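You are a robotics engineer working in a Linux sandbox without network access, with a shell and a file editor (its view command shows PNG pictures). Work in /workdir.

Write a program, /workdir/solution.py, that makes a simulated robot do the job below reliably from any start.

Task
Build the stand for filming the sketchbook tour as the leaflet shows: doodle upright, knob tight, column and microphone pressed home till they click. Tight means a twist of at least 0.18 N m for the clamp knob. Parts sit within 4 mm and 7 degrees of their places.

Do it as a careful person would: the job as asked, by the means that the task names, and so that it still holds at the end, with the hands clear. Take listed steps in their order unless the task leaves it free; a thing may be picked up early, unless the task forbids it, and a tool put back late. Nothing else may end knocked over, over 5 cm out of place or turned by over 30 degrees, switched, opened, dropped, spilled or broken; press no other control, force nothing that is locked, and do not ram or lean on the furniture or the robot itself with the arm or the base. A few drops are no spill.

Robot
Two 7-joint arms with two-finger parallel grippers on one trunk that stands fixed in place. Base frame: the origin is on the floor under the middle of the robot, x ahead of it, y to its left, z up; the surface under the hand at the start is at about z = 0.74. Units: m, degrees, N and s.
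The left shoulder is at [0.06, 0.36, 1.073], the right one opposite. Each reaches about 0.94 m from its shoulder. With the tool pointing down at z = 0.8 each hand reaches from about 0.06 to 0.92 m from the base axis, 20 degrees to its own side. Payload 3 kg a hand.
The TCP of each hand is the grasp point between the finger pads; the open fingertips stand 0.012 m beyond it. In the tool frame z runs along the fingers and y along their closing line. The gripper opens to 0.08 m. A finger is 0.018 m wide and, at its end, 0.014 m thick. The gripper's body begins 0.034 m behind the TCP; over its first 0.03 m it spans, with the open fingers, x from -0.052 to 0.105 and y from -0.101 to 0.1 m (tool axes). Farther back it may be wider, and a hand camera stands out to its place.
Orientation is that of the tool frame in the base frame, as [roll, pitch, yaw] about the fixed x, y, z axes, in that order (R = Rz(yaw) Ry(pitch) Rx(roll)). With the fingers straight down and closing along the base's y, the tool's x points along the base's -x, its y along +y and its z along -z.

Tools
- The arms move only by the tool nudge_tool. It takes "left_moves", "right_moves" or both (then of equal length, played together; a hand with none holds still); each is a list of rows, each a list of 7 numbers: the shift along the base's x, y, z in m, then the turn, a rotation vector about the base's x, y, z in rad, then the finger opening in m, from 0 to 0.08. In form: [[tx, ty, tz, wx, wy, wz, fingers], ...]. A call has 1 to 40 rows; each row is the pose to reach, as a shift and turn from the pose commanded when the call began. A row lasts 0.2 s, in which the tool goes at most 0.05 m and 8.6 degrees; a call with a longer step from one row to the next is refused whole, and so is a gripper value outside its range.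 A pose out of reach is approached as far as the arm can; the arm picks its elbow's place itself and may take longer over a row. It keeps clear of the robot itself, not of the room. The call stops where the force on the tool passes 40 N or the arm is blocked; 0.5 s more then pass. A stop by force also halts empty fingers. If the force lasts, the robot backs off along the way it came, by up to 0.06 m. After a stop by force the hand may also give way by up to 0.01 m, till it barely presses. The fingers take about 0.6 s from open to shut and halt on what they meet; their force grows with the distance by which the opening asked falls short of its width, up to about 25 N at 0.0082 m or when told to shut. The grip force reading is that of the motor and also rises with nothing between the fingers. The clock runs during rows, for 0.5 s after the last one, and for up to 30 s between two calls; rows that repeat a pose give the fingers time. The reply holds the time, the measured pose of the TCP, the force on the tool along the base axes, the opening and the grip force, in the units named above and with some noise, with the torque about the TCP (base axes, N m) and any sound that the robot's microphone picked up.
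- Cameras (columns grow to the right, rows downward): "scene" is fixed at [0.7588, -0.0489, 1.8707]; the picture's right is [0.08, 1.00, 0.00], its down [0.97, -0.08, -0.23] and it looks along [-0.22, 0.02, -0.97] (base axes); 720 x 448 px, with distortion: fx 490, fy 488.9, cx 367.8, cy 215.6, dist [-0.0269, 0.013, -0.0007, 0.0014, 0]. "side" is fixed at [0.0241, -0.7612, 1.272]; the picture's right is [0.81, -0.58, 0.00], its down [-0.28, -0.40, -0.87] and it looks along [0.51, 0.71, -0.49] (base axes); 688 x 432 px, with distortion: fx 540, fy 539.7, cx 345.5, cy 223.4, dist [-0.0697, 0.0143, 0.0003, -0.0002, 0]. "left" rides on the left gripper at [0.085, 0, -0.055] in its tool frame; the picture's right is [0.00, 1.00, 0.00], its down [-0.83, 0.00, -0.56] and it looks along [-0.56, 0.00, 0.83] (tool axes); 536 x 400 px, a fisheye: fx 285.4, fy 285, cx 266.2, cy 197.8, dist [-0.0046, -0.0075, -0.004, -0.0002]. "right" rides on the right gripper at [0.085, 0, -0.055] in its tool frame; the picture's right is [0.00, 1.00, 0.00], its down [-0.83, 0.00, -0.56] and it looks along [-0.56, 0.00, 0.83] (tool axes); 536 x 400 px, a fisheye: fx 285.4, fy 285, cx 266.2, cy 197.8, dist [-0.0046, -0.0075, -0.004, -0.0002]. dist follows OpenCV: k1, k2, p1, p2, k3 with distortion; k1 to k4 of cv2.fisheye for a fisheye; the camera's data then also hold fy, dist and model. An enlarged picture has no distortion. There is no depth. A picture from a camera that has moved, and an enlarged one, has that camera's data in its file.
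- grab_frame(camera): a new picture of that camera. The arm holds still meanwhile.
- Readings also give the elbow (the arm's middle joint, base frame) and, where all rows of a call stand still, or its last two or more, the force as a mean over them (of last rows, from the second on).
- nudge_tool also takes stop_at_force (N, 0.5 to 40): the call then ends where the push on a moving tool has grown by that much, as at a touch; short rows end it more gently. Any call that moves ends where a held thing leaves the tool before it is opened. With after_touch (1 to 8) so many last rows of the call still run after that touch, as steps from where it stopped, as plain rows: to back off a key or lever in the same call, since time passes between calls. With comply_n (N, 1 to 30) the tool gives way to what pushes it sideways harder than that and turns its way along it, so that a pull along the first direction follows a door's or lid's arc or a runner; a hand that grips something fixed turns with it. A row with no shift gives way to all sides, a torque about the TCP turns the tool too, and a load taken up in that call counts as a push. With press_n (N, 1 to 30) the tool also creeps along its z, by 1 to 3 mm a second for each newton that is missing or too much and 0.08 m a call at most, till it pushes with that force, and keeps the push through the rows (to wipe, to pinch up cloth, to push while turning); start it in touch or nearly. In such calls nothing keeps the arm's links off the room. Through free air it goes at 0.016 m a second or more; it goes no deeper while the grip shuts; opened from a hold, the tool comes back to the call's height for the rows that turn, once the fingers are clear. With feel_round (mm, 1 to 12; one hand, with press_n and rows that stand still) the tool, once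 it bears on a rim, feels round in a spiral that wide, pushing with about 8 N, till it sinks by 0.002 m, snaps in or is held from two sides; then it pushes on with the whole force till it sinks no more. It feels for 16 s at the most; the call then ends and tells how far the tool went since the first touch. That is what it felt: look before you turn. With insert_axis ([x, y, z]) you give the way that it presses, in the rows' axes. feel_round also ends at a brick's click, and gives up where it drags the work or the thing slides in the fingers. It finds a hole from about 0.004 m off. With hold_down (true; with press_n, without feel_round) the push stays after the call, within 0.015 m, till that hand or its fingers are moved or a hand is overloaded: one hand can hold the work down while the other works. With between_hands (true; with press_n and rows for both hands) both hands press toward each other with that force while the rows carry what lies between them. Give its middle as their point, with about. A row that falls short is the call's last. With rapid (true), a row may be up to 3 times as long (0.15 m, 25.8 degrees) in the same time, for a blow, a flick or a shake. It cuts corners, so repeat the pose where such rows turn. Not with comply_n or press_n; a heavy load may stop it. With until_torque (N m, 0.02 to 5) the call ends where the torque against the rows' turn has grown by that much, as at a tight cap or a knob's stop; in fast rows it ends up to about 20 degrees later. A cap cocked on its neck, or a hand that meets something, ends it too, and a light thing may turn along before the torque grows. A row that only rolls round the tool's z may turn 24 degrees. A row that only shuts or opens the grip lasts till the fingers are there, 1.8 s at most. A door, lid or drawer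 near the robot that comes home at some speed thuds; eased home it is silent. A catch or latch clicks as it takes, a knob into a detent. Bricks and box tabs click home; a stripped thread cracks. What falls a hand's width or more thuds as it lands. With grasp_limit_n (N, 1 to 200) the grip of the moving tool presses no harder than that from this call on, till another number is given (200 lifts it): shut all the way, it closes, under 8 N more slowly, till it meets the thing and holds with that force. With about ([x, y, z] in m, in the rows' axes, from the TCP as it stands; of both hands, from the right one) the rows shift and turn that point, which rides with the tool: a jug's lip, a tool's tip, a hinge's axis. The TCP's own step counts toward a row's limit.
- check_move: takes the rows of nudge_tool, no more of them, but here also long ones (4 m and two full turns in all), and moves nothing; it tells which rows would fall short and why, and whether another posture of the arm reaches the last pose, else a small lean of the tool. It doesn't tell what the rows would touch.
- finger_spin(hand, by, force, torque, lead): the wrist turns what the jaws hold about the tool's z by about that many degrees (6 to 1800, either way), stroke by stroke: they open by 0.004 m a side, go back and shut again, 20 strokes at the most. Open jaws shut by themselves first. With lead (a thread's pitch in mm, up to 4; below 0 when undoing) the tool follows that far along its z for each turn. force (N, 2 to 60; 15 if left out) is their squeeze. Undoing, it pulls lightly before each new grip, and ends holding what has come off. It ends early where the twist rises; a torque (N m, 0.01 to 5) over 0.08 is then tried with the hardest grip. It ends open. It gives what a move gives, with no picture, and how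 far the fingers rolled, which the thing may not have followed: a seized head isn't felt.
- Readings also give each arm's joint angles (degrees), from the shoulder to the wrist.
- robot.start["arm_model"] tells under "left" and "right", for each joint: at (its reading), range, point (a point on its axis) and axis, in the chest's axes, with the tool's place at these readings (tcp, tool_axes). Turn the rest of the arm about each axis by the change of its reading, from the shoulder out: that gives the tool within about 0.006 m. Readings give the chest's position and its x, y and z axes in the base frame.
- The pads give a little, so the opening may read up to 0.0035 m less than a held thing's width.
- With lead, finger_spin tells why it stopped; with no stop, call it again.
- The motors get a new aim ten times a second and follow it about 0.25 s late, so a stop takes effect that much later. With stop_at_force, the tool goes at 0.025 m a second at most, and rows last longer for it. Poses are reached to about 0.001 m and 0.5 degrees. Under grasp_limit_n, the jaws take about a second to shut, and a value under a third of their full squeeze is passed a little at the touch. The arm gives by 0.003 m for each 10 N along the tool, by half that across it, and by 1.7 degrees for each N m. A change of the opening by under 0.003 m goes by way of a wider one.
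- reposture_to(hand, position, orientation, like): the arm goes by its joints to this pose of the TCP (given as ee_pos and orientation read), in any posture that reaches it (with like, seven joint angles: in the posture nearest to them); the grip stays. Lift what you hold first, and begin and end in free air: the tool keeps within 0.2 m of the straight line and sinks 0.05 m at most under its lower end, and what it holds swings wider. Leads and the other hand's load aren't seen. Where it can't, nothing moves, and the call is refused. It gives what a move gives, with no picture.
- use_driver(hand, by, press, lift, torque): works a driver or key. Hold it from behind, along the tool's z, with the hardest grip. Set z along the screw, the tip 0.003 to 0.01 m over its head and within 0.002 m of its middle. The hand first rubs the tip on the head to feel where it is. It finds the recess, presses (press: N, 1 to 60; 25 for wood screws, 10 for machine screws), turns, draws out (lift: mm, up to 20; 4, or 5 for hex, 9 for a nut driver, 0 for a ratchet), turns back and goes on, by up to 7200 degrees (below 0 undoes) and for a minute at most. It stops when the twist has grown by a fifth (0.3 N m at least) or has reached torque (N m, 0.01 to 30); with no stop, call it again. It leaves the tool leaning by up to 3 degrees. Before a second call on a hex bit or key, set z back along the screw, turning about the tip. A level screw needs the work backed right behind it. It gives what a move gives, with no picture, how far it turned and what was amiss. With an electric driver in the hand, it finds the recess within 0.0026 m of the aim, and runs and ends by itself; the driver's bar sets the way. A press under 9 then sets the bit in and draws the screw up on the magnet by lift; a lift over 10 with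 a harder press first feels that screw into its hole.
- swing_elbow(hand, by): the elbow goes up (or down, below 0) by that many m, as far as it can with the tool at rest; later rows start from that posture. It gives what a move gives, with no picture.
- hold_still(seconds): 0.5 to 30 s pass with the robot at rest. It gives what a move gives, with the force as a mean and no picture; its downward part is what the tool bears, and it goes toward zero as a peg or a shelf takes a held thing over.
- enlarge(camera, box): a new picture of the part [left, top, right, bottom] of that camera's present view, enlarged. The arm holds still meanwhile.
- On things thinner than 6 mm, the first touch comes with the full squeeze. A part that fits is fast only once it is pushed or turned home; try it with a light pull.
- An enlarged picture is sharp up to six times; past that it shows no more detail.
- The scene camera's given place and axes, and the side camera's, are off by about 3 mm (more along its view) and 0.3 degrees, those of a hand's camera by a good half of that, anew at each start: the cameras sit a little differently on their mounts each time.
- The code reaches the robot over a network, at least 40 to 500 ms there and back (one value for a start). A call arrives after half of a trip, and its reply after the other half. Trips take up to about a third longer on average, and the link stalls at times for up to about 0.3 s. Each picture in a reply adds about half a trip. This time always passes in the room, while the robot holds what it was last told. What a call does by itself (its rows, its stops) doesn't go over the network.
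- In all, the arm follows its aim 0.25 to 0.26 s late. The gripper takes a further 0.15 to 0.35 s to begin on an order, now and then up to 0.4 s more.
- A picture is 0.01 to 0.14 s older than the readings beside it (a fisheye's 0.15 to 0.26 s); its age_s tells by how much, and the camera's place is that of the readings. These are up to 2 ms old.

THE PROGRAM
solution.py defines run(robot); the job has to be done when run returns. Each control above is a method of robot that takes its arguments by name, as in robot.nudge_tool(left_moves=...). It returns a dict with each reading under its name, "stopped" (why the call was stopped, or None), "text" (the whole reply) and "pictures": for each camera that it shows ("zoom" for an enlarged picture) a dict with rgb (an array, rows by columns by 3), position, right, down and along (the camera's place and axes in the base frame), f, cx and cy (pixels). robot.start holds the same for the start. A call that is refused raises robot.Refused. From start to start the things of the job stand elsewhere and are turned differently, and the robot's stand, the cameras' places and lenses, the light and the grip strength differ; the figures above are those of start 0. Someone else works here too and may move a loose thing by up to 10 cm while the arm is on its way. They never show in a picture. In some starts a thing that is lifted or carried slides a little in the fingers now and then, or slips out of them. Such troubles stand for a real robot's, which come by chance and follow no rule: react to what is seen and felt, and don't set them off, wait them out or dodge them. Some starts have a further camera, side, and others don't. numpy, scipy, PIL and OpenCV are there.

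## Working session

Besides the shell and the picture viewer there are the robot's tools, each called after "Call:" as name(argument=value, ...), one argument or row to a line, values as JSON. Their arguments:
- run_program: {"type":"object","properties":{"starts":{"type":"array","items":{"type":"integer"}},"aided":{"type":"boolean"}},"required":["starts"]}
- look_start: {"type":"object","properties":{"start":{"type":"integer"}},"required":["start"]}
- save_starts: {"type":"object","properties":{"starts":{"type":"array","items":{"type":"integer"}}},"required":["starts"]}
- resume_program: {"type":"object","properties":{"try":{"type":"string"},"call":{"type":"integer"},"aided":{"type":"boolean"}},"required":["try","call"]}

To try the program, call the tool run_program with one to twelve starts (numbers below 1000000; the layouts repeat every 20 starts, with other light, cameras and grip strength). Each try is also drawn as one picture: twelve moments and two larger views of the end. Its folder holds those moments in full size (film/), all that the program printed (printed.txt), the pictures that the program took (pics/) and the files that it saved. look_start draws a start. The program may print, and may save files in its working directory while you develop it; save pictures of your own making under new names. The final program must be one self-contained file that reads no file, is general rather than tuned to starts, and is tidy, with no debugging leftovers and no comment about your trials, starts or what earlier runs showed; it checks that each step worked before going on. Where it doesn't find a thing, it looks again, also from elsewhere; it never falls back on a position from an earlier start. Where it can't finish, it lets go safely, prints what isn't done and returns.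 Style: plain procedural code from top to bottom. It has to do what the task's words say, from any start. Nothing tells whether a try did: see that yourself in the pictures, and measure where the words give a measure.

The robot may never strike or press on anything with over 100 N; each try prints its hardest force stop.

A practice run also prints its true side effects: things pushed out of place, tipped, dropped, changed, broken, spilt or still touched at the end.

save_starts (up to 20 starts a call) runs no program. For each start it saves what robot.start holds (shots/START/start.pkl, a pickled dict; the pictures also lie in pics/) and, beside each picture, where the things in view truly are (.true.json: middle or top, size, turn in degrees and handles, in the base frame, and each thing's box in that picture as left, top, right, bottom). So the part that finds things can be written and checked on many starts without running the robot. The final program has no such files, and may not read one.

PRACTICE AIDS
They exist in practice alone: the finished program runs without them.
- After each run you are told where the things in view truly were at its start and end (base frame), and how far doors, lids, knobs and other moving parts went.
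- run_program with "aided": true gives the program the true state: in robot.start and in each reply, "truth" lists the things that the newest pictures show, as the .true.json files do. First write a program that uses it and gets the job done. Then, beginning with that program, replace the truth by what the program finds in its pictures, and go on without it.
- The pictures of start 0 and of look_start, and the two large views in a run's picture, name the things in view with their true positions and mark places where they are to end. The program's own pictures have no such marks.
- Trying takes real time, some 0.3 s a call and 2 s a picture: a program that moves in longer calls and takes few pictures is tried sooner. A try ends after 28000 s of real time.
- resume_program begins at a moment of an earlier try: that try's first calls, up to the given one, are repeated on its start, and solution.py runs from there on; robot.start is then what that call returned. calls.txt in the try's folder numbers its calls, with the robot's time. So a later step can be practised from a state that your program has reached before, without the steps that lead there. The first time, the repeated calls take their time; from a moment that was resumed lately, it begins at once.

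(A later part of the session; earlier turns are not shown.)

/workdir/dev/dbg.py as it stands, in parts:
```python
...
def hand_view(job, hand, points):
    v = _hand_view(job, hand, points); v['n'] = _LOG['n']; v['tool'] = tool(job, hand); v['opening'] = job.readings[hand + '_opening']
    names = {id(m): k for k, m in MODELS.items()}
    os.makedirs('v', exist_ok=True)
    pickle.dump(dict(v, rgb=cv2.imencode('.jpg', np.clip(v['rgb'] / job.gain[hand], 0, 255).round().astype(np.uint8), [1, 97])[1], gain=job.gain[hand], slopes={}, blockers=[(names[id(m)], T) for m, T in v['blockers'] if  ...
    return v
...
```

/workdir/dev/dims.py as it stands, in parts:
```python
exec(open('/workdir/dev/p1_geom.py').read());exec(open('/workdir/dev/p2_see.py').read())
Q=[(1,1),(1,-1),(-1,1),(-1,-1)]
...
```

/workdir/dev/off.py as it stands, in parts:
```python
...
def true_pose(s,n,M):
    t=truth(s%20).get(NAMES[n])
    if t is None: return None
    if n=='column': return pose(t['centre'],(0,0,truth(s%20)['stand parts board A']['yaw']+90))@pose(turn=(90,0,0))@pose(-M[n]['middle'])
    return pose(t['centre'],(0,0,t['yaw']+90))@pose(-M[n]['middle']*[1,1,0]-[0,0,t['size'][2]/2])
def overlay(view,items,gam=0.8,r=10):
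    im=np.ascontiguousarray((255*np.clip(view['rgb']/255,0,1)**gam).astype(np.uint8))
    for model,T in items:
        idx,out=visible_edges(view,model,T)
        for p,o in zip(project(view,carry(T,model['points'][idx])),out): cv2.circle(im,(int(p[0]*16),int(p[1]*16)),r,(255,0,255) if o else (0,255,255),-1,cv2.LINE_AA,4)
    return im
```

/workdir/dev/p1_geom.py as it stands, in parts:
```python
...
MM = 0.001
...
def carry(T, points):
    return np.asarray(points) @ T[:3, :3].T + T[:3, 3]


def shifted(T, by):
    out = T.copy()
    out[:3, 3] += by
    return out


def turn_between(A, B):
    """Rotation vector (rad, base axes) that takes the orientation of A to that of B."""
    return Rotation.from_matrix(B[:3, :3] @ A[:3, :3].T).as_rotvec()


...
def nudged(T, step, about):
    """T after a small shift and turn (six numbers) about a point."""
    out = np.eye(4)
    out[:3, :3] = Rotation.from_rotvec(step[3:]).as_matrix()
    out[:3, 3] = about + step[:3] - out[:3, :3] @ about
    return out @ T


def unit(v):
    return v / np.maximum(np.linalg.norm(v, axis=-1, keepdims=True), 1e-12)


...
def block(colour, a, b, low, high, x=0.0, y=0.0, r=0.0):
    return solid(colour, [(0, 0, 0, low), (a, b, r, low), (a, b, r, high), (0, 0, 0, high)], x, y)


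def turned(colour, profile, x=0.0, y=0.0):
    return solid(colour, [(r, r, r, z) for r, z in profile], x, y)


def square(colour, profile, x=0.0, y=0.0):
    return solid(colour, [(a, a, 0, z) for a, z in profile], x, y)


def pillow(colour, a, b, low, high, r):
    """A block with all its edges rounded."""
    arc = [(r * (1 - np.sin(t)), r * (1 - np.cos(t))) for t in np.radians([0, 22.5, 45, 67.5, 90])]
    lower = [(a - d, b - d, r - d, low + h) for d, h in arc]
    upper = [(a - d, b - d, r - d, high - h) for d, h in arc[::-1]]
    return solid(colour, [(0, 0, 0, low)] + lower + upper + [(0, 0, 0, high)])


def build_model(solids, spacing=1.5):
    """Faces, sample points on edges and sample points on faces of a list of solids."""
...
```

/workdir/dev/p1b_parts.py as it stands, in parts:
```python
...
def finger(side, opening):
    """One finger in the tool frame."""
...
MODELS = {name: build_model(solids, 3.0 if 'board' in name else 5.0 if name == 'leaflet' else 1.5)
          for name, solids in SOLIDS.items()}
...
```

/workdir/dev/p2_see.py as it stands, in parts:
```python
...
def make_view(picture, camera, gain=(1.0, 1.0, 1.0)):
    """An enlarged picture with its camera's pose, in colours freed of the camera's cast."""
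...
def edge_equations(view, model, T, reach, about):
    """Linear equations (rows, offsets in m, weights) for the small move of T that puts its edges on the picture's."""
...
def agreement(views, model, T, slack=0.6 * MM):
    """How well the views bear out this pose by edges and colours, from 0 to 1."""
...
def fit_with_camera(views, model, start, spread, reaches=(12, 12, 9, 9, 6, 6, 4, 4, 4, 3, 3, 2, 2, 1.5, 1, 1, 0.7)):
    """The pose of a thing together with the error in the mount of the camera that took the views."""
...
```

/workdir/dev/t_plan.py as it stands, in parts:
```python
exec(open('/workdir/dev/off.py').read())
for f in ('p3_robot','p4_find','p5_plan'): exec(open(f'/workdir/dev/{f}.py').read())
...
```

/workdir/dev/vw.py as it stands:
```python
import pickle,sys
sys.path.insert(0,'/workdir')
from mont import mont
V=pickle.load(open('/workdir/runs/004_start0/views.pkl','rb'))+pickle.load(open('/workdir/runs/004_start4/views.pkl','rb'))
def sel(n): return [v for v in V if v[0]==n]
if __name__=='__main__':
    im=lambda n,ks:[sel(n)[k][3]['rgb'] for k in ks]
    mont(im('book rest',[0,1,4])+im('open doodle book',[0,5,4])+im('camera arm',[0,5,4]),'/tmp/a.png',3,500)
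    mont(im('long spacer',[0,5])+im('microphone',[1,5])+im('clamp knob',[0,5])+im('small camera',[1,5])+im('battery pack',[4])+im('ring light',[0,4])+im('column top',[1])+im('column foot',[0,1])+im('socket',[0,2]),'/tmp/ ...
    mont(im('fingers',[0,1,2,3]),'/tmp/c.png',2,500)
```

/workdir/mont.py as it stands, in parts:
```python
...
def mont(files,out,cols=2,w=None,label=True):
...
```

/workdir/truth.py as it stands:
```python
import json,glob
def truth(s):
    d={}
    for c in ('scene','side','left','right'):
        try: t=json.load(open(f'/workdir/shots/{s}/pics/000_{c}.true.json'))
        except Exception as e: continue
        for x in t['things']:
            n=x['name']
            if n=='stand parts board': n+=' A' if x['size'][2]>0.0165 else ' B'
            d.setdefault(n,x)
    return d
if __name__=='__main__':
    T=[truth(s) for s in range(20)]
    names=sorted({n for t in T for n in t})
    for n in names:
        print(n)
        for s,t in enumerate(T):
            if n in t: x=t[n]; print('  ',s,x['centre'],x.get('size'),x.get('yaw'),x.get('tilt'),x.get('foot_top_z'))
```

```bash
cd /workdir && cut -c1-300 runs/009_start1/log.txt | sed 's/ \+/ /g'
```

```text
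big t1.4 err [-1. -2. 0.2] [-0.1 0.2 0. ] 
c x t2.3 err [-1.5 -1.8 0.5] [ 0. 0. -0.] 
c x t3.3 err [-1.2 -2. 0.6] [ 0. 0. -0.] 
c x t4.2 err [-1.5 -2. 0.7] [ 0. 0. -0.] 
c x t5.2 err [-1.1 -2.8 0.8] [ 0. 0. -0.] 
c x t6.1 err [-1.7 -2.4 1. ] [ 0. 0. -0.] 
c x t7.1 err [-1.1 -2.3 1. ] [ 0. 0. -0.] 
c x t8.0 err [-1.4 -2.3 1.1] [ 0. 0. -0.] 
c x t9.0 err [-1.7 -2.3 1.1] [ 0. 0. -0.] 
c yaw t9.9 err [-1.7 -2.3 1.1] [ 0. 0. -0.2] 
c yaw t10.9 err [-1.7 -2.2 1.1] [ 0. -0. 0.2] 
c yaw t11.8 err [-1.7 -2.3 1. ] [ 0. 0. -0.1] 
c yaw t12.8 err [-1.7 -2.3 1. ] [ 0. 0. -0.3] 
c yaw t13.7 err [-1.7 -2.2 1.1] [ 0. 0. -0.] 
c pitch t14.6 err [-1.7 -2.3 1.1] [ 0. -0.2 -0. ] 
c pitch t15.6 err [-1.4 -2.3 1.1] [ 0.3 0. -0. ] 
c pitch t16.5 err [-1.6 -2.2 1.1] [-0.2 0.1 0. ] 
c pitch t17.5 err [-1.5 -2.2 1.1] [-0.1 -0.1 0. ] 
c z-10 t19.2 err [-1.4 -2.2 1.3] [-0.1 -0.1 0. ] 
c z-10 t21.0 err [-1.2 -2.1 1.5] [-0.1 -0.1 0. ] 
c z-10 t22.7 err [-0.9 -2.4 0.9] [-0.1 -0.1 0. ] 
c z-10 t24.5 err [-1.4 -1.8 1.1] [-0.1 -0.1 0. ] 
c z-10 t26.2 err [-1.2 -1.8 0.9] [-0.1 -0.1 0. ] 
c z-10 t27.9 err [-1.2 -2. 0.8] [-0.1 -0.1 0. ] 
mid t28.9 err [-0.7 -1.9 1.2] [-0.2 -0. 0.1] 
c hold t29.8 err [-0.5 -1.9 0.6] [-0.1 -0.1 0. ] 
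c + t30.8 err [-0.7 -1.9 0.1] [-0.1 -0.1 0. ] 
mid t31.7 err [-0.6 -2.1 1. ] [-0.3 -0.1 0. ] 
c hold t32.7 err [-0.7 -2.2 0.8] [-0.1 -0.1 0. ] 
c + t33.6 err [-0.7 -2.2 1.3] [-0.1 -0.1 0. ] 
mid t34.6 err [-1.1 -3.4 -0.4] [-0.1 -0.2 0.1] 
c hold t35.5 err [-0.9 -3.2 -0.2] [-0.2 -0.1 0. ] 
c + t36.5 err [-0.9 -3.2 0.3] [-0.1 -0.1 0. ] 
mid t37.4 err [-1. -3.1 0.1] [-0. -0.1 0.1] 
c hold t38.4 err [-0.5 -3.1 0.3] [-0.1 -0.1 0. ] 
c + t39.3 err [-0.5 -3.1 0.8] [-0.1 -0.1 0. ] 
mid t40.3 err [ 1.6 -3.2 -0.3] [-0.1 -0.1 0. ] 
c hold t41.2 err [ 1.4 -3.2 -0.4] [-0.1 -0.1 0. ] 
c + t42.2 err [ 1.4 -3.2 0.1] [-0.1 -0.1 0. ] 
mid t43.1 err [-0.7 -3.5 -2.5] [-0.1 -0. 0. ] 
c hold t44.0 err [-0.5 -3.7 -2.2] [-0.1 -0.1 0. ] 
c + t45.0 err [-0.5 -3.6 -1.7] [-0.1 -0.1 0. ] 
c mid t46.5 err [ 0.3 -4.1 -1.7] [-0.2 -0.1 0.1] 
c mid t48.1 err [ 0. -3.9 -1.7] [-0.2 -0.1 0.1] 
c mid t49.6 err [ 0.3 -4.5 -2. ] [-0.1 -0.1 0. ] 
c mid t51.2 err [-0.5 -4. -2.1] [-0.1 -0.1 0. ] 
c mid t52.7 err [-0.2 -4.3 -1.8] [-0.1 -0.1 0. ] 
c mid t54.3 err [-0.4 -4.6 -1.7] [-0.1 -0.1 0. ] 
c saf t55.6 err [-0.2 -4.5 -1.4] [-0.1 -0.1 0. ] 
c saf t57.0 err [-0.2 -4.4 -1.8] [-0.1 -0.1 0. ] 
c saf t58.3 err [ 0.2 -4.5 -2.3] [-0.1 -0.1 0. ] 
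c saf t59.7 err [ 0. -4.6 -1.3] [-0.1 -0.1 0. ] 
```

```bash
cd /workdir/runs/006_start1/v && python3 ../../../mont.py /tmp/m.png 3 560 079_recognise_rest.jpg 095_check_grip_rest.jpg 104_put_in_place_rest.jpg 114_recognise_book.jpg 133_check_grip_book.jpg 225_check_grip_ringlight.jpg; cat ../../../mont.py ../../../dev/fitdims.py
```

```text
import sys
from PIL import Image, ImageDraw
def mont(files,out,cols=2,w=None,label=True):
    ims=[Image.open(f).convert('RGB') if isinstance(f,str) else Image.fromarray(f) for f in files]
    if w: ims=[i.resize((w,int(i.height*w/i.width)),Image.LANCZOS) for i in ims]
    W=max(i.width for i in ims);H=max(i.height for i in ims)
    rows=(len(ims)+cols-1)//cols
    M=Image.new('RGB',(W*cols,H*rows))
    for k,i in enumerate(ims):
        M.paste(i,((k%cols)*W,(k//cols)*H))
        if label: ImageDraw.Draw(M).text(((k%cols)*W+3,(k//cols)*H+3),'/'.join(files[k].split('/')[-3:]) if isinstance(files[k],str) else str(k),fill=(255,255,0))
    M.save(out)
if __name__=='__main__':
    mont(sys.argv[4:],sys.argv[1],int(sys.argv[2]),int(sys.argv[3]) or None)
import sys;sys.path.insert(0,'/workdir/dev')
from vw import sel,V,mont
exec(open('/workdir/dev/dims.py').read())
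import pickle
def at(c,yaw,mid,tilt=(0,0,0)): return pose(c)@pose(turn=tilt)@pose(turn=(0,0,yaw))@pose(-np.array(mid)*MM)
INIT={'base':at([.61,.05,.74],0,[0,0,0]),'book rest':at([.507,-.427,.74],-72,[0,0,0]),'open doodle book':at([.446,-.282,.7548],-3,[0,0,0]),'long spacer':at([.561,-.319,.746],-41,[0,0,0]),'short spacer':at([.44,-.028,.74],33,[0,0,0]),
'microphone':at([.618,-.191,.746],0,[0,0,0]),'clamp knob':at([.586,-.129,.746],0,[0,0,0]),'small camera':at([.45,.059,.74],120,[0,0,0]),'battery pack':pose([.459,.264,.762],(0,0,-26))@pose(turn=(0,-14,0))@pose([0,0,-.01]),
'ring light':at([.566,.39,.746],-12,[-68.5,0,0]),'camera arm':at([.527,-.266,.746],104,[-56,0,0]),'square column':pose([.682,.335,.763],(0,0,1))@pose(turn=(90,0,0))@pose([0,0,-.0895])}
VN={'base':['base','socket'],'square column':['square column','column top','column foot']}
CAL={'left':np.eye(4),'right':np.eye(4),'r4':np.eye(4)}
D={n:dict(DEF[n][0]) for n in DEF};T=dict(INIT)
VS={n:[make_view(v[3],'r4' if n=='camera arm' else v[1]) for k in VN.get(n,[n]) for v in sel(k)] for n in DEF}
for n in VS:
    for v in VS[n]: v['T0']=v['T'].copy()
FLAT=[n for n in DEF if n not in('battery pack','square column','open doodle book')]
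def verts(n,d): return np.concatenate([r.reshape(-1,3) for c,r in DEF[n][1](d)])
def jac(n,m):
    # displacement of each sample per parameter, by interpolation between the two nearest vertices on its edge
    d=D[n];V0=verts(n,d);ends=[]
    for p,t in zip(m['points'],unit(m['tangents'])):
        q=V0-p;s=q@t;off=np.linalg.norm(q-s[:,None]*t,axis=1)
        a=np.argmin(np.where((off<1e-7)&(s<0),-s,9));b=np.argmin(np.where((off<1e-7)&(s>0),s,9))
        ends.append((a,b,-s[a]/(s[b]-s[a])))
    a,b,w=np.array(ends).T;a=a.astype(int);b=b.astype(int)
    J=[]
    for k in d:
        dv=(verts(n,{**d,k:d[k]+1e-3})-V0)/1e-6
        J.append(dv[a]*(1-w[:,None])+dv[b]*w[:,None])
    return np.array(J)
for it,reach in enumerate([5,4,3,3,2,2,1.5,1.5,1,1,.7,.7,.5,.5,.5]):
    off={};N=18
    for n in DEF: off[n]=N;N+=6+len(D[n])
    H=np.zeros((N,N));g=np.zeros(N);st={}
    for ci,c in enumerate(CAL): H[ci*6:ci*6+6,ci*6:ci*6+6]+=np.diag([.01]*3+[.01]*3)
    for n in DEF:
        m=build_model(DEF[n][1](D[n]));J=jac(n,m);ab=T[n][:3,3];o=off[n];st[n]=[]
        for v in VS[n]:
            v['T']=v['T0']@CAL[v['camera']]
            A,r,w,idx=edge_equations(v,m,T[n],reach*MM,ab)
            if len(r)==0: continue
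            w=w/(1+(r/(reach*MM*.4))**2)
            R=v['T'][:3,:3];X=carry(T[n],m['points'][idx])
            F=np.zeros((len(r),N));F[:,o:o+6]=A
            F[:,o+6:o+6+len(J)]=np.einsum('pij,ij->ip',J[:,idx],A[:,:3]@T[n][:3,:3])
            ci=list(CAL).index(v['camera'])*6
            F[:,ci:ci+3]=-A[:,:3]@R;F[:,ci+3:ci+6]=-np.cross(X-v['T'][:3,3],A[:,:3])@R
            H+=F.T@(F*w[:,None]);g+=F.T@(w*r);st[n].append(np.sqrt((w*r*r).sum()/w.sum())/MM)
        H[o:o+6,o:o+6]+=np.diag([.01]*3+[1e-4]*3)
        if n in FLAT:
            H[o+2,o+2]+=300;g[o+2]+=300*(INIT[n][2,3]-T[n][2,3]);w_=turn_between(T[n],INIT[n])
            for k in(0,1):H[o+3+k,o+3+k]+=10;g[o+3+k]+=10*w_[k]
        for i,k in enumerate(D[n]):
            p=1000 if it<5 else 1
            H[o+6+i,o+6+i]+=p;g[o+6+i]+=p*(DEF[n][0][k]-D[n][k])*MM
    x=np.linalg.solve(H,g)
    for ci,c in enumerate(CAL): CAL[c]=CAL[c]@pose(x[ci*6:ci*6+3],np.degrees(x[ci*6+3:ci*6+6]))
    for n in DEF:
        o=off[n];T[n]=nudged(T[n],x[o:o+6],T[n][:3,3])
        for i,k in enumerate(D[n]): D[n][k]+=x[o+6+i]/MM
for c in CAL: print(c,np.round(CAL[c][:3,3]/MM,2),np.round(np.degrees(turn_between(np.eye(4),CAL[c])),2))
ims=[]
for n in DEF:
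    print(n,np.round((T[n][:3,3]-INIT[n][:3,3])/MM,1),np.round(np.degrees(turn_between(INIT[n],T[n])),1),np.round(st[n],2));print('    ',{k:round(float(x),1) for k,x in D[n].items()})
    m=build_model(DEF[n][1](D[n]));k={'base':6,'ring light':3,'square column':1}.get(n,5)
    ims.append(overlay(VS[n][k],m,T[n]))
mont(ims,'/tmp/a.png',4,400)
pickle.dump((D,T,CAL),open('/tmp/dims.pkl','wb'))
```

View /tmp/m.png

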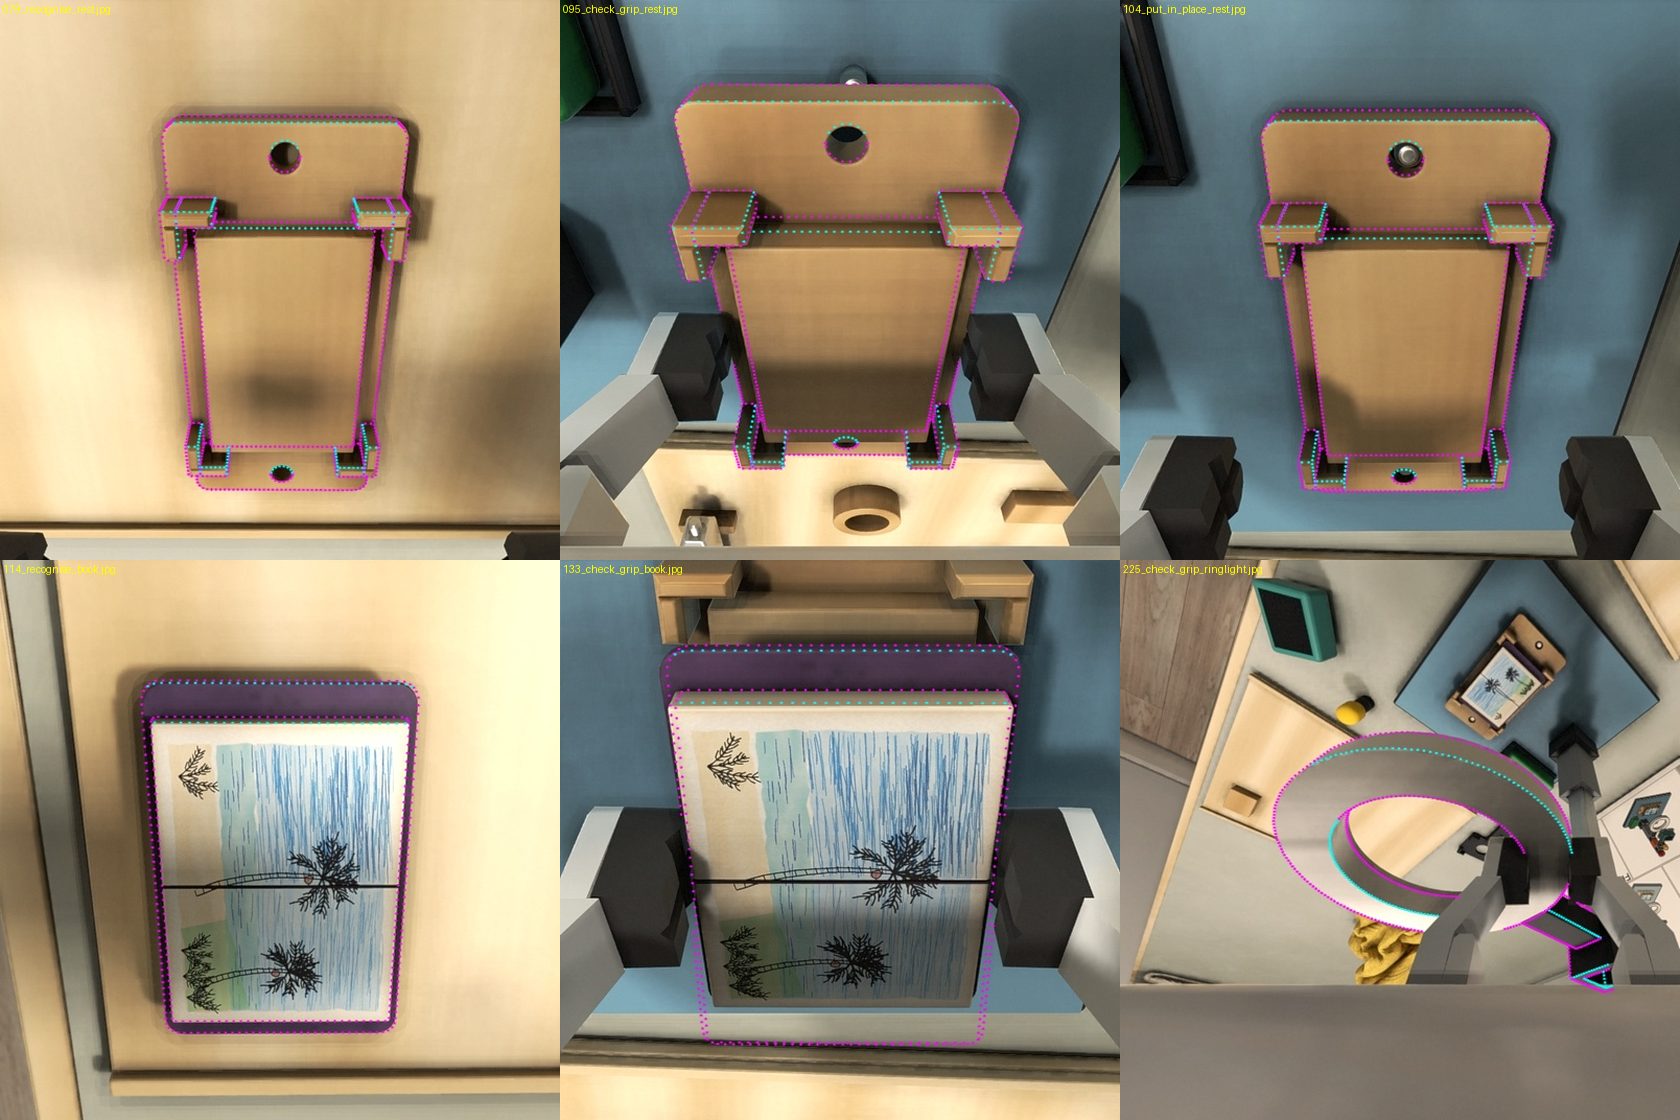

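```bash
cd /workdir && cat dev/vw.py && python3 - <<'EOF'
import sys;sys.path.insert(0,'/workdir/dev')
from vw import *
import collections
print(collections.Counter((v[0],v[1]) for v in V))
r=sel('book rest'); print([x[2] for x in r])
mont([x[3]['rgb'] for x in r[:6]],'/tmp/m.png',3,600)
EOF
```

```text
import pickle,sys
sys.path.insert(0,'/workdir')
from mont import mont
V=pickle.load(open('/workdir/runs/004_start0/views.pkl','rb'))+pickle.load(open('/workdir/runs/004_start4/views.pkl','rb'))
def sel(n): return [v for v in V if v[0]==n]
if __name__=='__main__':
    im=lambda n,ks:[sel(n)[k][3]['rgb'] for k in ks]
    mont(im('book rest',[0,1,4])+im('open doodle book',[0,5,4])+im('camera arm',[0,5,4]),'/tmp/a.png',3,500)
    mont(im('long spacer',[0,5])+im('microphone',[1,5])+im('clamp knob',[0,5])+im('small camera',[1,5])+im('battery pack',[4])+im('ring light',[0,4])+im('column top',[1])+im('column foot',[0,1])+im('socket',[0,2]),'/tmp/b.png',4,380)
    mont(im('fingers',[0,1,2,3]),'/tmp/c.png',2,500)
Counter({('book rest', 'right'): 7, ('open doodle book', 'right'): 7, ('long spacer', 'right'): 7, ('microphone', 'right'): 7, ('clamp knob', 'right'): 7, ('short spacer', 'right'): 7, ('small camera', 'left'): 7, ('battery pack', 'left'): 7, ('ring light', 'left'): 7, ('camera arm', 'right'): 7, ('base', 'right'): 4, ('base', 'left'): 4, ('socket', 'right'): 3, ('square column', 'left'): 3, ('column foot', 'left'): 3, ('column top', 'left'): 2, ('fingers', 'left'): 2, ('fingers', 'right'): 2})
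[array([[-0.82903631, -0.0027213 , -0.55918815,  0.5441    ],
       [-0.00144694,  0.99999525, -0.0027213 , -0.4285    ],
       [ 0.5591929 , -0.00144694, -0.82903631,  0.8456    ],
       [ 0.        ,  0.        ,  0.        ,  1.        ]]), array([[-9.99998477e-01,  1.22250939e-16,  1.74532837e-03,
         4.86100000e-01],
       [ 1.22464493e-16,  1.00000000e+00,  1.22250939e-16,
        -4.26000000e-01],
       [-1.74532837e-03,  1.22464493e-16, -9.99998477e-01,
         8.52900000e-01],
       [ 0.00000000e+00,  0.00000000e+00,  0.00000000e+00,
         1.00000000e+00]]), array([[-0.34037903,  0.94028447,  0.00268815,  0.5011    ],
       [ 0.94028669,  0.34037175,  0.00282925, -0.406     ],
       [ 0.00174533,  0.00349065, -0.99999238,  0.8525    ],
       [ 0.        ,  0.        ,  0.        ,  1.        ]]), array([[-3.42018060e-01, -9.39693273e-01, -4.46200907e-04,
         4.99700000e-01],
       [-9.39686896e-01,  3.42013897e-01,  3.87707184e-03,
        -4.47200000e-01],
       [-3.49065142e-03,  1.74531773e-03, -9.99992385e-01,
         8.52300000e-01],
       [ 0.00000000e+00,  0.00000000e+00,  0.00000000e+00,
         1.00000000e+00]]), array([[-0.31451336, -0.93997962,  0.13236184,  0.4885    ],
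       [-0.87359446,  0.34116901,  0.34703952, -0.4814    ],
       [-0.37136784, -0.006482  , -0.9284632 ,  0.838     ],
       [ 0.        ,  0.        ,  0.        ,  1.        ]]), array([[-9.25848022e-01,  5.66233943e-03,  3.77853646e-01,
         4.46100000e-01],
       [ 6.46374355e-03,  9.99978746e-01,  8.52777537e-04,
        -4.27900000e-01],
       [-3.77840787e-01,  3.23189147e-03, -9.25864944e-01,
         8.36200000e-01],
       [ 0.00000000e+00,  0.00000000e+00,  0.00000000e+00,
         1.00000000e+00]]), array([[-0.32060448,  0.9387154 ,  0.12659447,  0.4873    ],
       [ 0.87137747,  0.34468938, -0.34912825, -0.3722    ],
       [-0.37136784, -0.00162051, -0.92848441,  0.8359    ],
       [ 0.        ,  0.        ,  0.        ,  1.        ]])]
```

View /tmp/m.png

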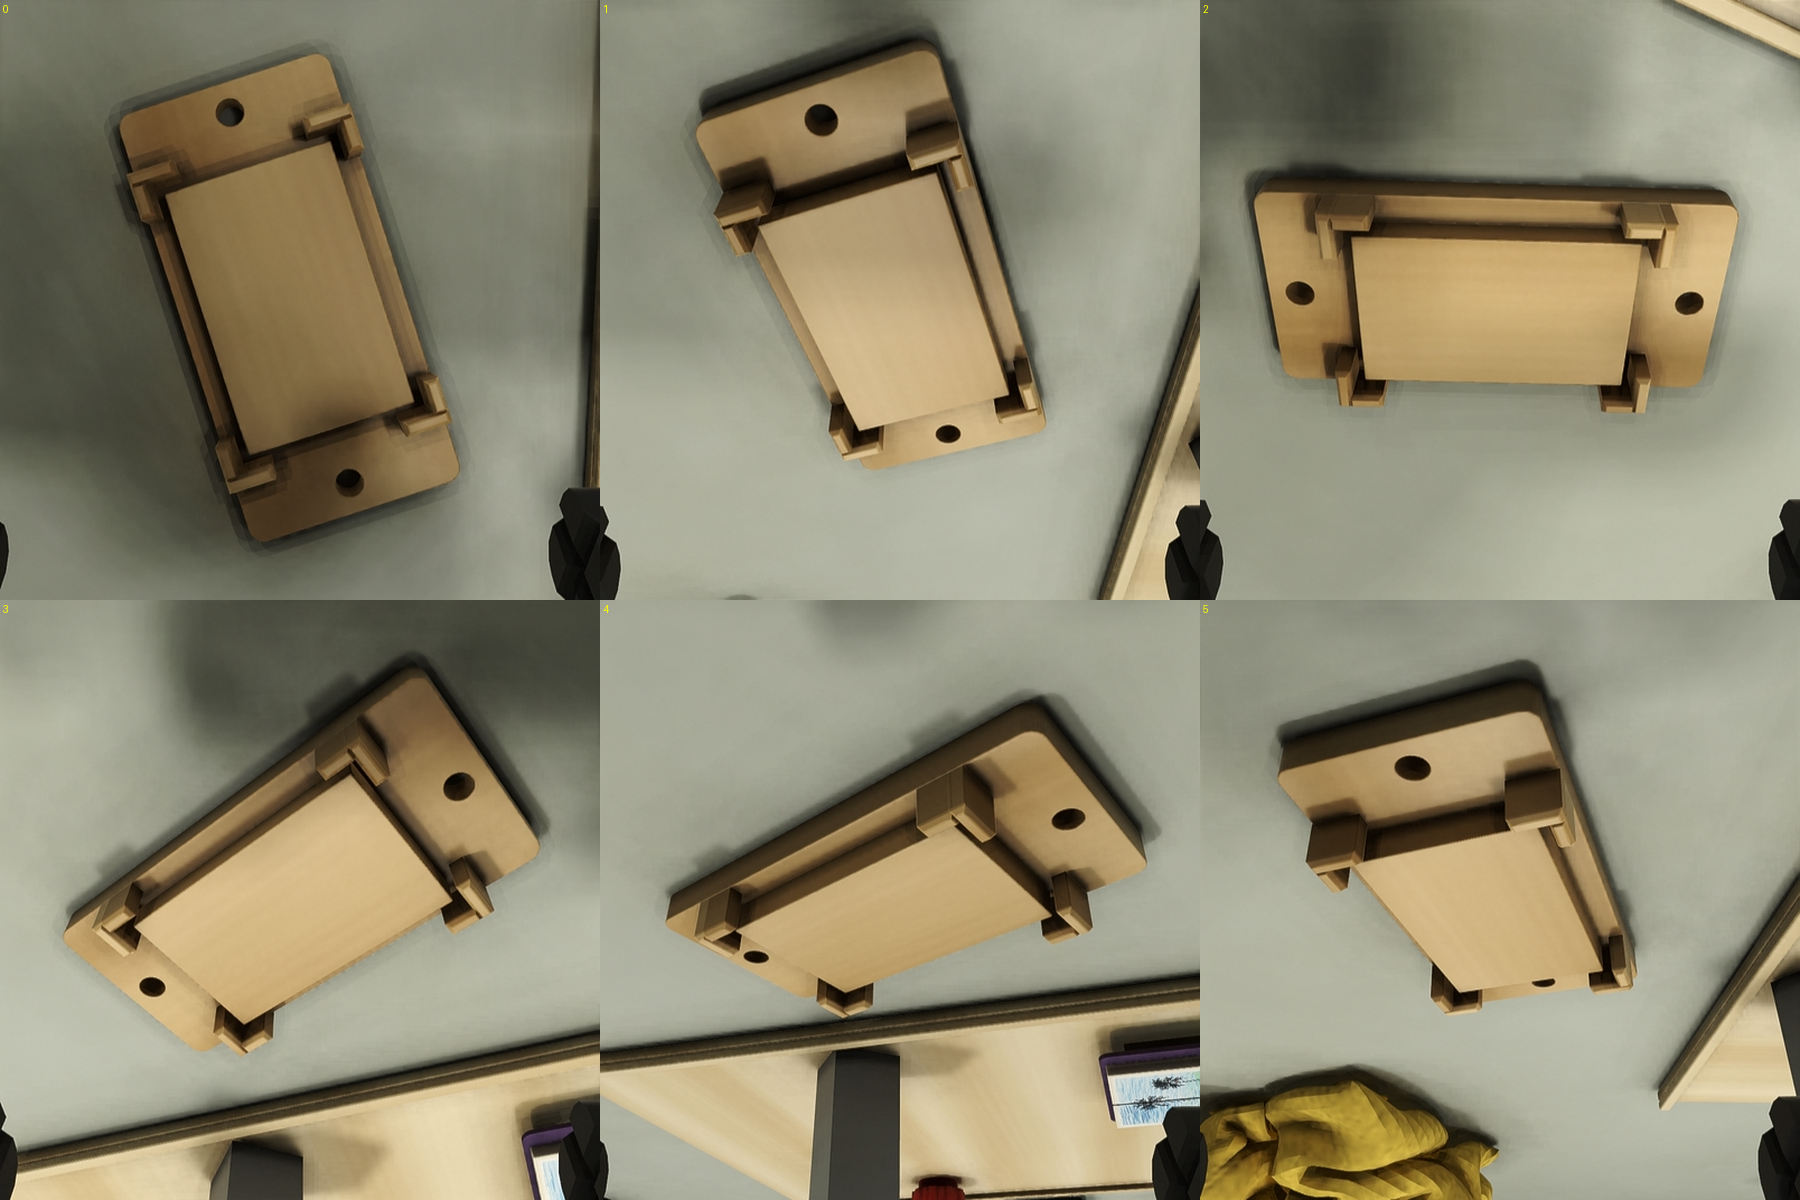

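```bash
cd /workdir && python3 - <<'EOF'
s=open('dev/p1b_parts.py').read()
EOF
python3 - <<'EOF'
import re
s=open('/workdir/dev/p1_geom.py').read()
s=s.replace('''def pillow(colour''','''def tapered(colour, levels):
    """A block whose sides may slope, from levels (x, x, y, y, z) listed from below."""
    rings = []
    for xa, xb, ya, yb, z in levels:
        (x0, x1), (y0, y1) = sorted((xa, xb)), sorted((ya, yb))
        rings.append([[x1, y1, z], [x0, y1, z], [x0, y0, z], [x1, y0, z]])
    rings = np.array(rings) * MM
    ends = np.repeat(rings.mean(1, keepdims=True), 4, 1)
    return colour, np.concatenate([ends[:1], rings, ends[-1:]])


def pillow(colour''')
open('/workdir/dev/p1_geom.py','w').write(s)
EOF
cat > dev/refit.py <<'EOF'
exec(open('/workdir/dev/off.py').read())
cv2.setNumThreads(1)
np.set_printoptions(suppress=True,precision=2,linewidth=200)
def load(run,n):
    v=pickle.load(open(f'/workdir/runs/{run}/v/{n:03d}.pkl','rb'))
    v['rgb']=cv2.imdecode(v['rgb'],1).astype(np.float32)*np.float32(v['gain'])
    v['named']=v['blockers'];v['blockers']=[(MODELS[k],T) for k,T in v['named']]+gripper_blockers(v)
    return v
def gripper_blockers(v):
    return [(gripper_model(v['opening']),v['tool'])] if 'gripper_model' in globals() else [(build_model([finger(s,v['opening']) for s in (1,-1)],20),v['tool'])]
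def loadfit(path):
    f=pickle.load(open(path,'rb'));run=path.split('/')[-3];f['V']=[load(run,n) for n in f['views']];return f
_V={}
def old_views(key):
    if not _V:
        V=pickle.load(open('/workdir/runs/004_start0/views.pkl','rb'));_V['V']=V;_V['m']={}
        for h in ('left','right'):
            W=[make_view(x[3],h) for x in V if x[0]=='base' and x[1]==h]
            B,_V['m'][h]=fit_with_camera(W,MODELS['base'],true_pose(0,'base',MODELS),(20,20,10,.1,.1,5))
    out=[]
    for x in _V['V']:
        if x[0] in key:
            v=make_view(x[3],x[1]);v['T']=v['T']@_V['m'][x[1]];out.append(v)
    return out
def refit(name,mk,D,groups,stiff={},reaches=(2,2,1.5,1.5,1,1,1,.7,.7,.7,.5,.5)):
    D=dict(D);D0=dict(D)
    def make(d): return mk(SimpleNamespace(**d))
    def verts(d): return np.concatenate([r.reshape(-1,3) for c,r in make(d)])
    def jac(m):
        V0=verts(D);ends=[]
        for p,t in zip(m['points'],unit(m['tangents'])):
            q=V0-p;s=q@t;off=np.linalg.norm(q-s[:,None]*t,axis=1)
            a=np.argmin(np.where((off<1e-7)&(s<0),-s,9));b=np.argmin(np.where((off<1e-7)&(s>0),s,9));ends.append((a,b,-s[a]/(s[b]-s[a])))
        a,b,w=np.array(ends).T;a=a.astype(int);b=b.astype(int);J=[]
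        for k in D:
            dv=(verts({**D,k:D[k]+1e-3})-V0)/1e-6;J.append(dv[a]*(1-w[:,None])+dv[b]*w[:,None])
        return np.array(J)
    G=[[[dict(v,blockers=[b for b in v['blockers'] if b[0] is not MODELS[name]]) for v in V],T,T.copy(),sp] for V,T,sp in groups]
    for reach in reaches:
        m=build_model(make(D),1.0);J=jac(m);n=len(D);pr=np.array([stiff.get(k,0.3) for k in D]);H=np.diag(pr);g=pr*np.array([D0[k]-D[k] for k in D])*MM;rs=[]
        for e in G:
            e[1]=fit(e[0],m,e[1],(3,3,3,2,2,2),(reach,)*2) if reach>9 else e[1]
            ab=carry(e[1],m['middle']);K=np.diag((MM/(np.array(e[3])*([MM]*3+[np.pi/180]*3)))**2)
            AA=K.copy();Ar=K@np.concatenate([carry(e[2],m['middle'])-ab,turn_between(e[1],e[2])]);AF=np.zeros((6,n));FF=np.zeros((n,n));Fr=np.zeros(n)
            for w in e[0]:
                A,r,wt,idx=edge_equations(w,m,e[1],reach*MM,ab)
                if not len(r): continue
                wt=wt/(1+(r/(reach*MM*.4))**2);rs.append(np.sqrt((wt*r*r).sum()/wt.sum())/MM)
                F=np.einsum('pij,ij->ip',J[:,idx],A[:,:3]@e[1][:3,:3])
                AA+=A.T@(A*wt[:,None]);Ar+=A.T@(wt*r);AF+=A.T@(F*wt[:,None]);FF+=F.T@(F*wt[:,None]);Fr+=F.T@(wt*r)
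            H+=FF-AF.T@np.linalg.solve(AA,AF);g+=Fr-AF.T@np.linalg.solve(AA,Ar);e[4:]=[(AA,Ar,AF,ab)]
        x=np.linalg.solve(H,g)
        for e in G:
            AA,Ar,AF,ab=e[4];e[1]=nudged(e[1],np.linalg.solve(AA,Ar-AF@x),ab)
        for i,k in enumerate(D): D[k]+=x[i]/MM
    m=build_model(make(D))
    print(name,'rms %.3f'%np.mean(rs),{k:round(float(v),2) for k,v in D.items()})
    for e in G: print('  moved',(e[1][:3,3]-e[2][:3,3])/MM,np.degrees(turn_between(e[2],e[1])),'z %.1f'%(e[1][2,3]/MM),'score',np.array([agreement([v],m,e[1]) for v in e[0]]))
    return m,G
EOF
cat > /tmp/r1.py <<'EOF'
exec(open('/workdir/dev/refit.py').read())
def brk(colour,a,b,t,L,low,high,c,cz,x=0):
    out=[]
    for sx,sy in [(1,1),(1,-1),(-1,1),(-1,-1)]:
        steps=[(0,low),(0,high-cz),(c,high)]
        out.append(tapered(colour,[(x+sx*(a+d),x+sx*(a+t),sy*(b+t-L),sy*(b+t*0.3),z) for d,z in steps]))
        out.append(tapered(colour,[(x+sx*(a+t-L),x+sx*(a+t),sy*(b+d),sy*(b+t),z) for d,z in steps]))
    return out
def mk(d): return [block('wood',d.a,d.b,0,d.h,r=4),block('wood',d.pa,d.pb,d.h,d.ph),*[turned('hole',[(d.r,d.h),(d.r,d.h+.1),(0,d.h+.1)],0,y) for y in (d.y,-d.y)],*brk('wood',d.ia,d.ib,d.t,d.L,d.h,d.top,d.c,d.cz)]
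D=dict(a=29,b=59,h=8.2,pa=22.5,pb=35,ph=15,r=3.7,y=51.5,ia=25.5,ib=38,t=3.5,L=12,top=20,c=1.5,cz=2)
V=old_views(['book rest']);T=true_pose(0,'rest',MODELS)
f=loadfit('/workdir/runs/006_start1/v/079_recognise_rest.fit')
m,G=refit('rest',mk,D,[(V,T,(5,5,.05,.5,.5,5)),(f['V'],shifted(f['T'],(0,0,.746-f['T'][2,3])),(5,5,.2,.5,.5,5))])
mont([overlay(V[k],[(m,G[0][1])]) for k in (1,4)]+[overlay(f['V'][1],[(m,G[1][1])])],'/tmp/m.png',3,640)
EOF
OMP_NUM_THREADS=1 python3 /tmp/r1.py
```

```text
rest rms 0.170 {'a': 29.21, 'b': 59.52, 'h': 9.37, 'pa': 22.16, 'pb': 34.89, 'ph': 17.52, 'r': 3.69, 'y': 51.59, 'ia': 25.33, 'ib': 38.07, 't': 3.96, 'L': 12.06, 'top': 20.36, 'c': 1.48, 'cz': 0.03}
  moved [ 0.7  -0.8   0.03] [-0.04  0.06  0.06] z 739.5 score [0.77 0.73 0.74 0.72 0.7  0.57 0.62]
  moved [-0.04  0.33 -0.17] [-0.51 -0.08  0.07] z 745.8 score [0.58 0.66]
```

View /tmp/m.png

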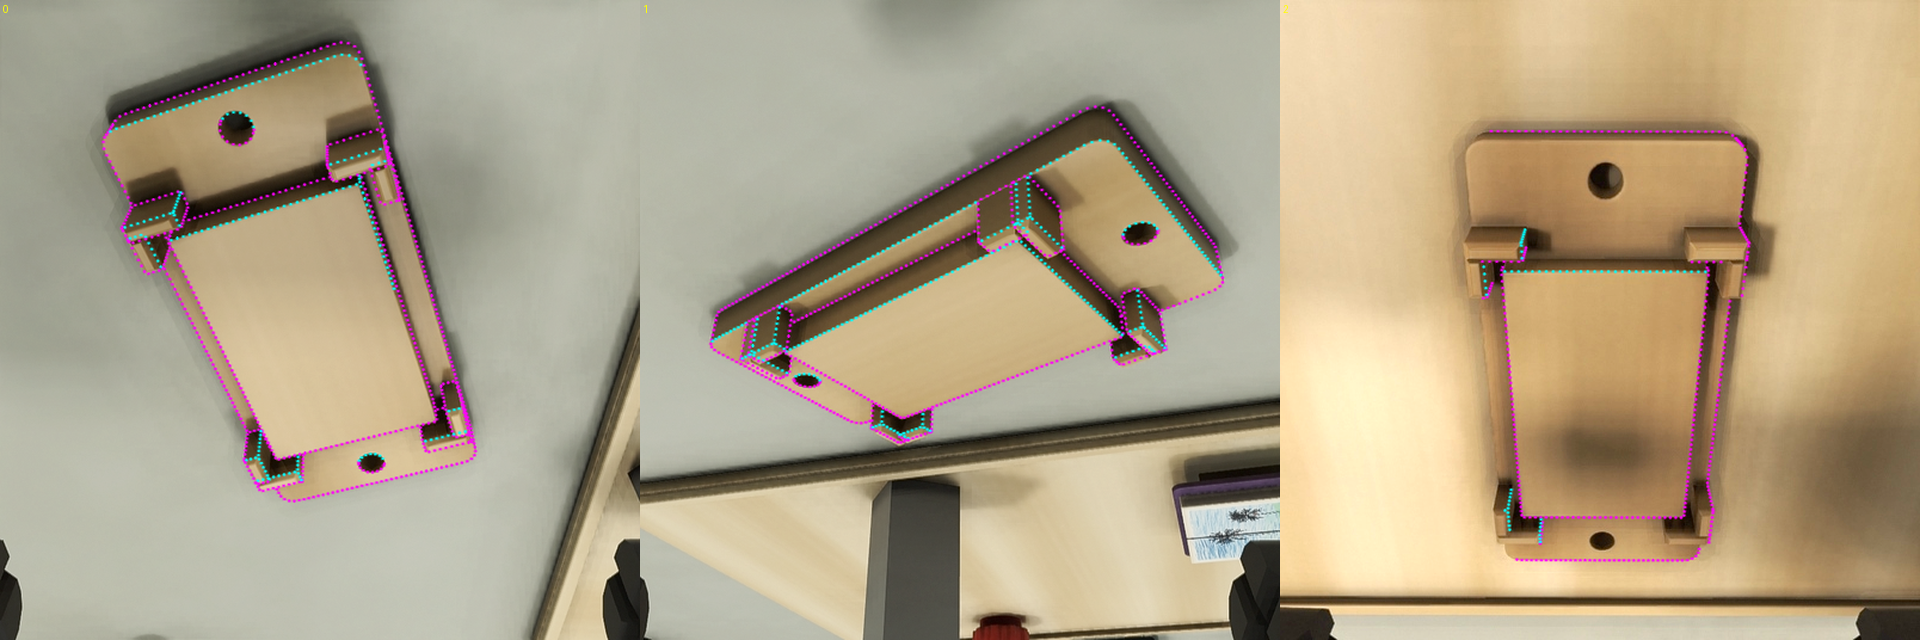

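```bash
cd /workdir && cat > /tmp/r2.py <<'EOF'
exec(open('/workdir/dev/refit.py').read())
ims=[]
def go(name,keys,mk,D,fits=(),T=None,sp=(5,5,.05,.5,.5,5),show=(1,4),stiff={},z=None):
    V=old_views(keys);T=true_pose(0,name,MODELS) if T is None else T
    T=fit(V,MODELS[name],T,(5,5,2,3,3,8) if sp[2]>1 else sp)
    if z: T[2,3]=z
    G=[(V,T,sp)]
    for p in fits:
        f=loadfit('/workdir/runs/'+p);G.append((f['V'],f['T'],(3,3,3,2,2,5)))
    m,G=refit(name,mk,D,G,stiff)
    ims.extend(overlay(V[k],[(m,G[0][1])]) for k in show)
go('book',['open doodle book'],lambda d:[block('purple',d.a,d.b,0,d.h,r=3),block('page',d.pa,d.pb,d.h,d.ph)],dict(a=24.5,b=37,h=2.2,pa=22.5,pb=31.1,ph=6.5),['006_start1/v/114_recognise_book.fit'],sp=(3,3,3,1,1,5),show=(1,4,5))
go('long spacer',['long spacer'],lambda d:[square(['grey']*3+['hole'],[(d.i,0),(d.o,0),(d.o,d.h),(d.i,d.h),(d.i,0)])],dict(i=8.7,o=13,h=60),['006_start1/v/182_recognise_longspacer.fit'],z=.7456,show=(1,))
go('short spacer',['short spacer'],lambda d:[square(['orange']*3+['hole'],[(d.i,0),(d.o,0),(d.o,d.h),(d.i,d.h),(d.i,0)])],dict(i=8.7,o=13,h=35),z=.7396,show=(1,))
go('ring light',['ring light'],lambda d:[square(['black']*3+['hole'],[(d.i,0),(d.o,0),(d.o,d.h),(d.i,d.h),(d.i,0)]),block('black',d.nl,d.nw,d.n0,d.n1,-13-d.nl),turned('white',[(d.ri,d.r0),(d.ro,d.r0),(d.ro,d.r1),(d.ri,d.r1),(d.ri,d.r0)],d.x)],dict(i=8.7,o=13,h=22,nl=19,nw=8,n0=0.01,n1=11,ri=34,ro=50,r0=3,r1=11.8,x=-100),['006_start1/v/214_recognise_ringlight.fit'],z=.7456,show=(1,4,5))
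mont(ims,'/tmp/m.png',4,480)
EOF
OMP_NUM_THREADS=1 python3 /tmp/r2.py
```

```text
book rms 0.184 {'a': 24.61, 'b': 37.3, 'h': 0.55, 'pa': 22.43, 'pb': 31.27, 'ph': 4.79}
  moved [-0.05  0.04  1.47] [-0.26  0.11 -0.07] z 756.8 score [0.37 0.74 0.74 0.78 0.77 0.76 0.71]
  moved [-0.02 -0.03  1.6 ] [ 0.34  0.51 -0.17] z 757.6 score [0.55 0.63]
long spacer rms 0.144 {'i': 8.74, 'o': 13.09, 'h': 60.95}
  moved [-0.08 -0.15  0.01] [-0.15 -0.06 -0.01] z 745.6 score [0.8  0.65 0.65 0.88 0.71 0.73 0.69]
  moved [ 0.41 -0.12 -1.03] [-0.08 -0.29 -0.09] z 740.9 score [0.55 0.43]
short spacer rms 0.161 {'i': 8.72, 'o': 13.15, 'h': 35.88}
  moved [-0.04  0.01  0.  ] [-0.02  0.11 -0.12] z 739.6 score [0.74 0.53 0.55 0.56 0.57 0.66 0.67]
ring light rms 0.219 {'i': 8.58, 'o': 12.8, 'h': 21.78, 'nl': 18.47, 'nw': 7.72, 'n0': -1.71, 'n1': 11.51, 'ri': 34.09, 'ro': 50.21, 'r0': 2.84, 'r1': 11.23, 'x': -99.68}
  moved [ 0.27 -0.18 -0.01] [ 0.05 -0.   -0.07] z 745.6 score [0.52 0.67 0.75 0.76 0.3  0.53 0.64]
  moved [-0.26  0.38  0.47] [ 0.26 -0.16  0.31] z 748.0 score [0.34 0.35]
```

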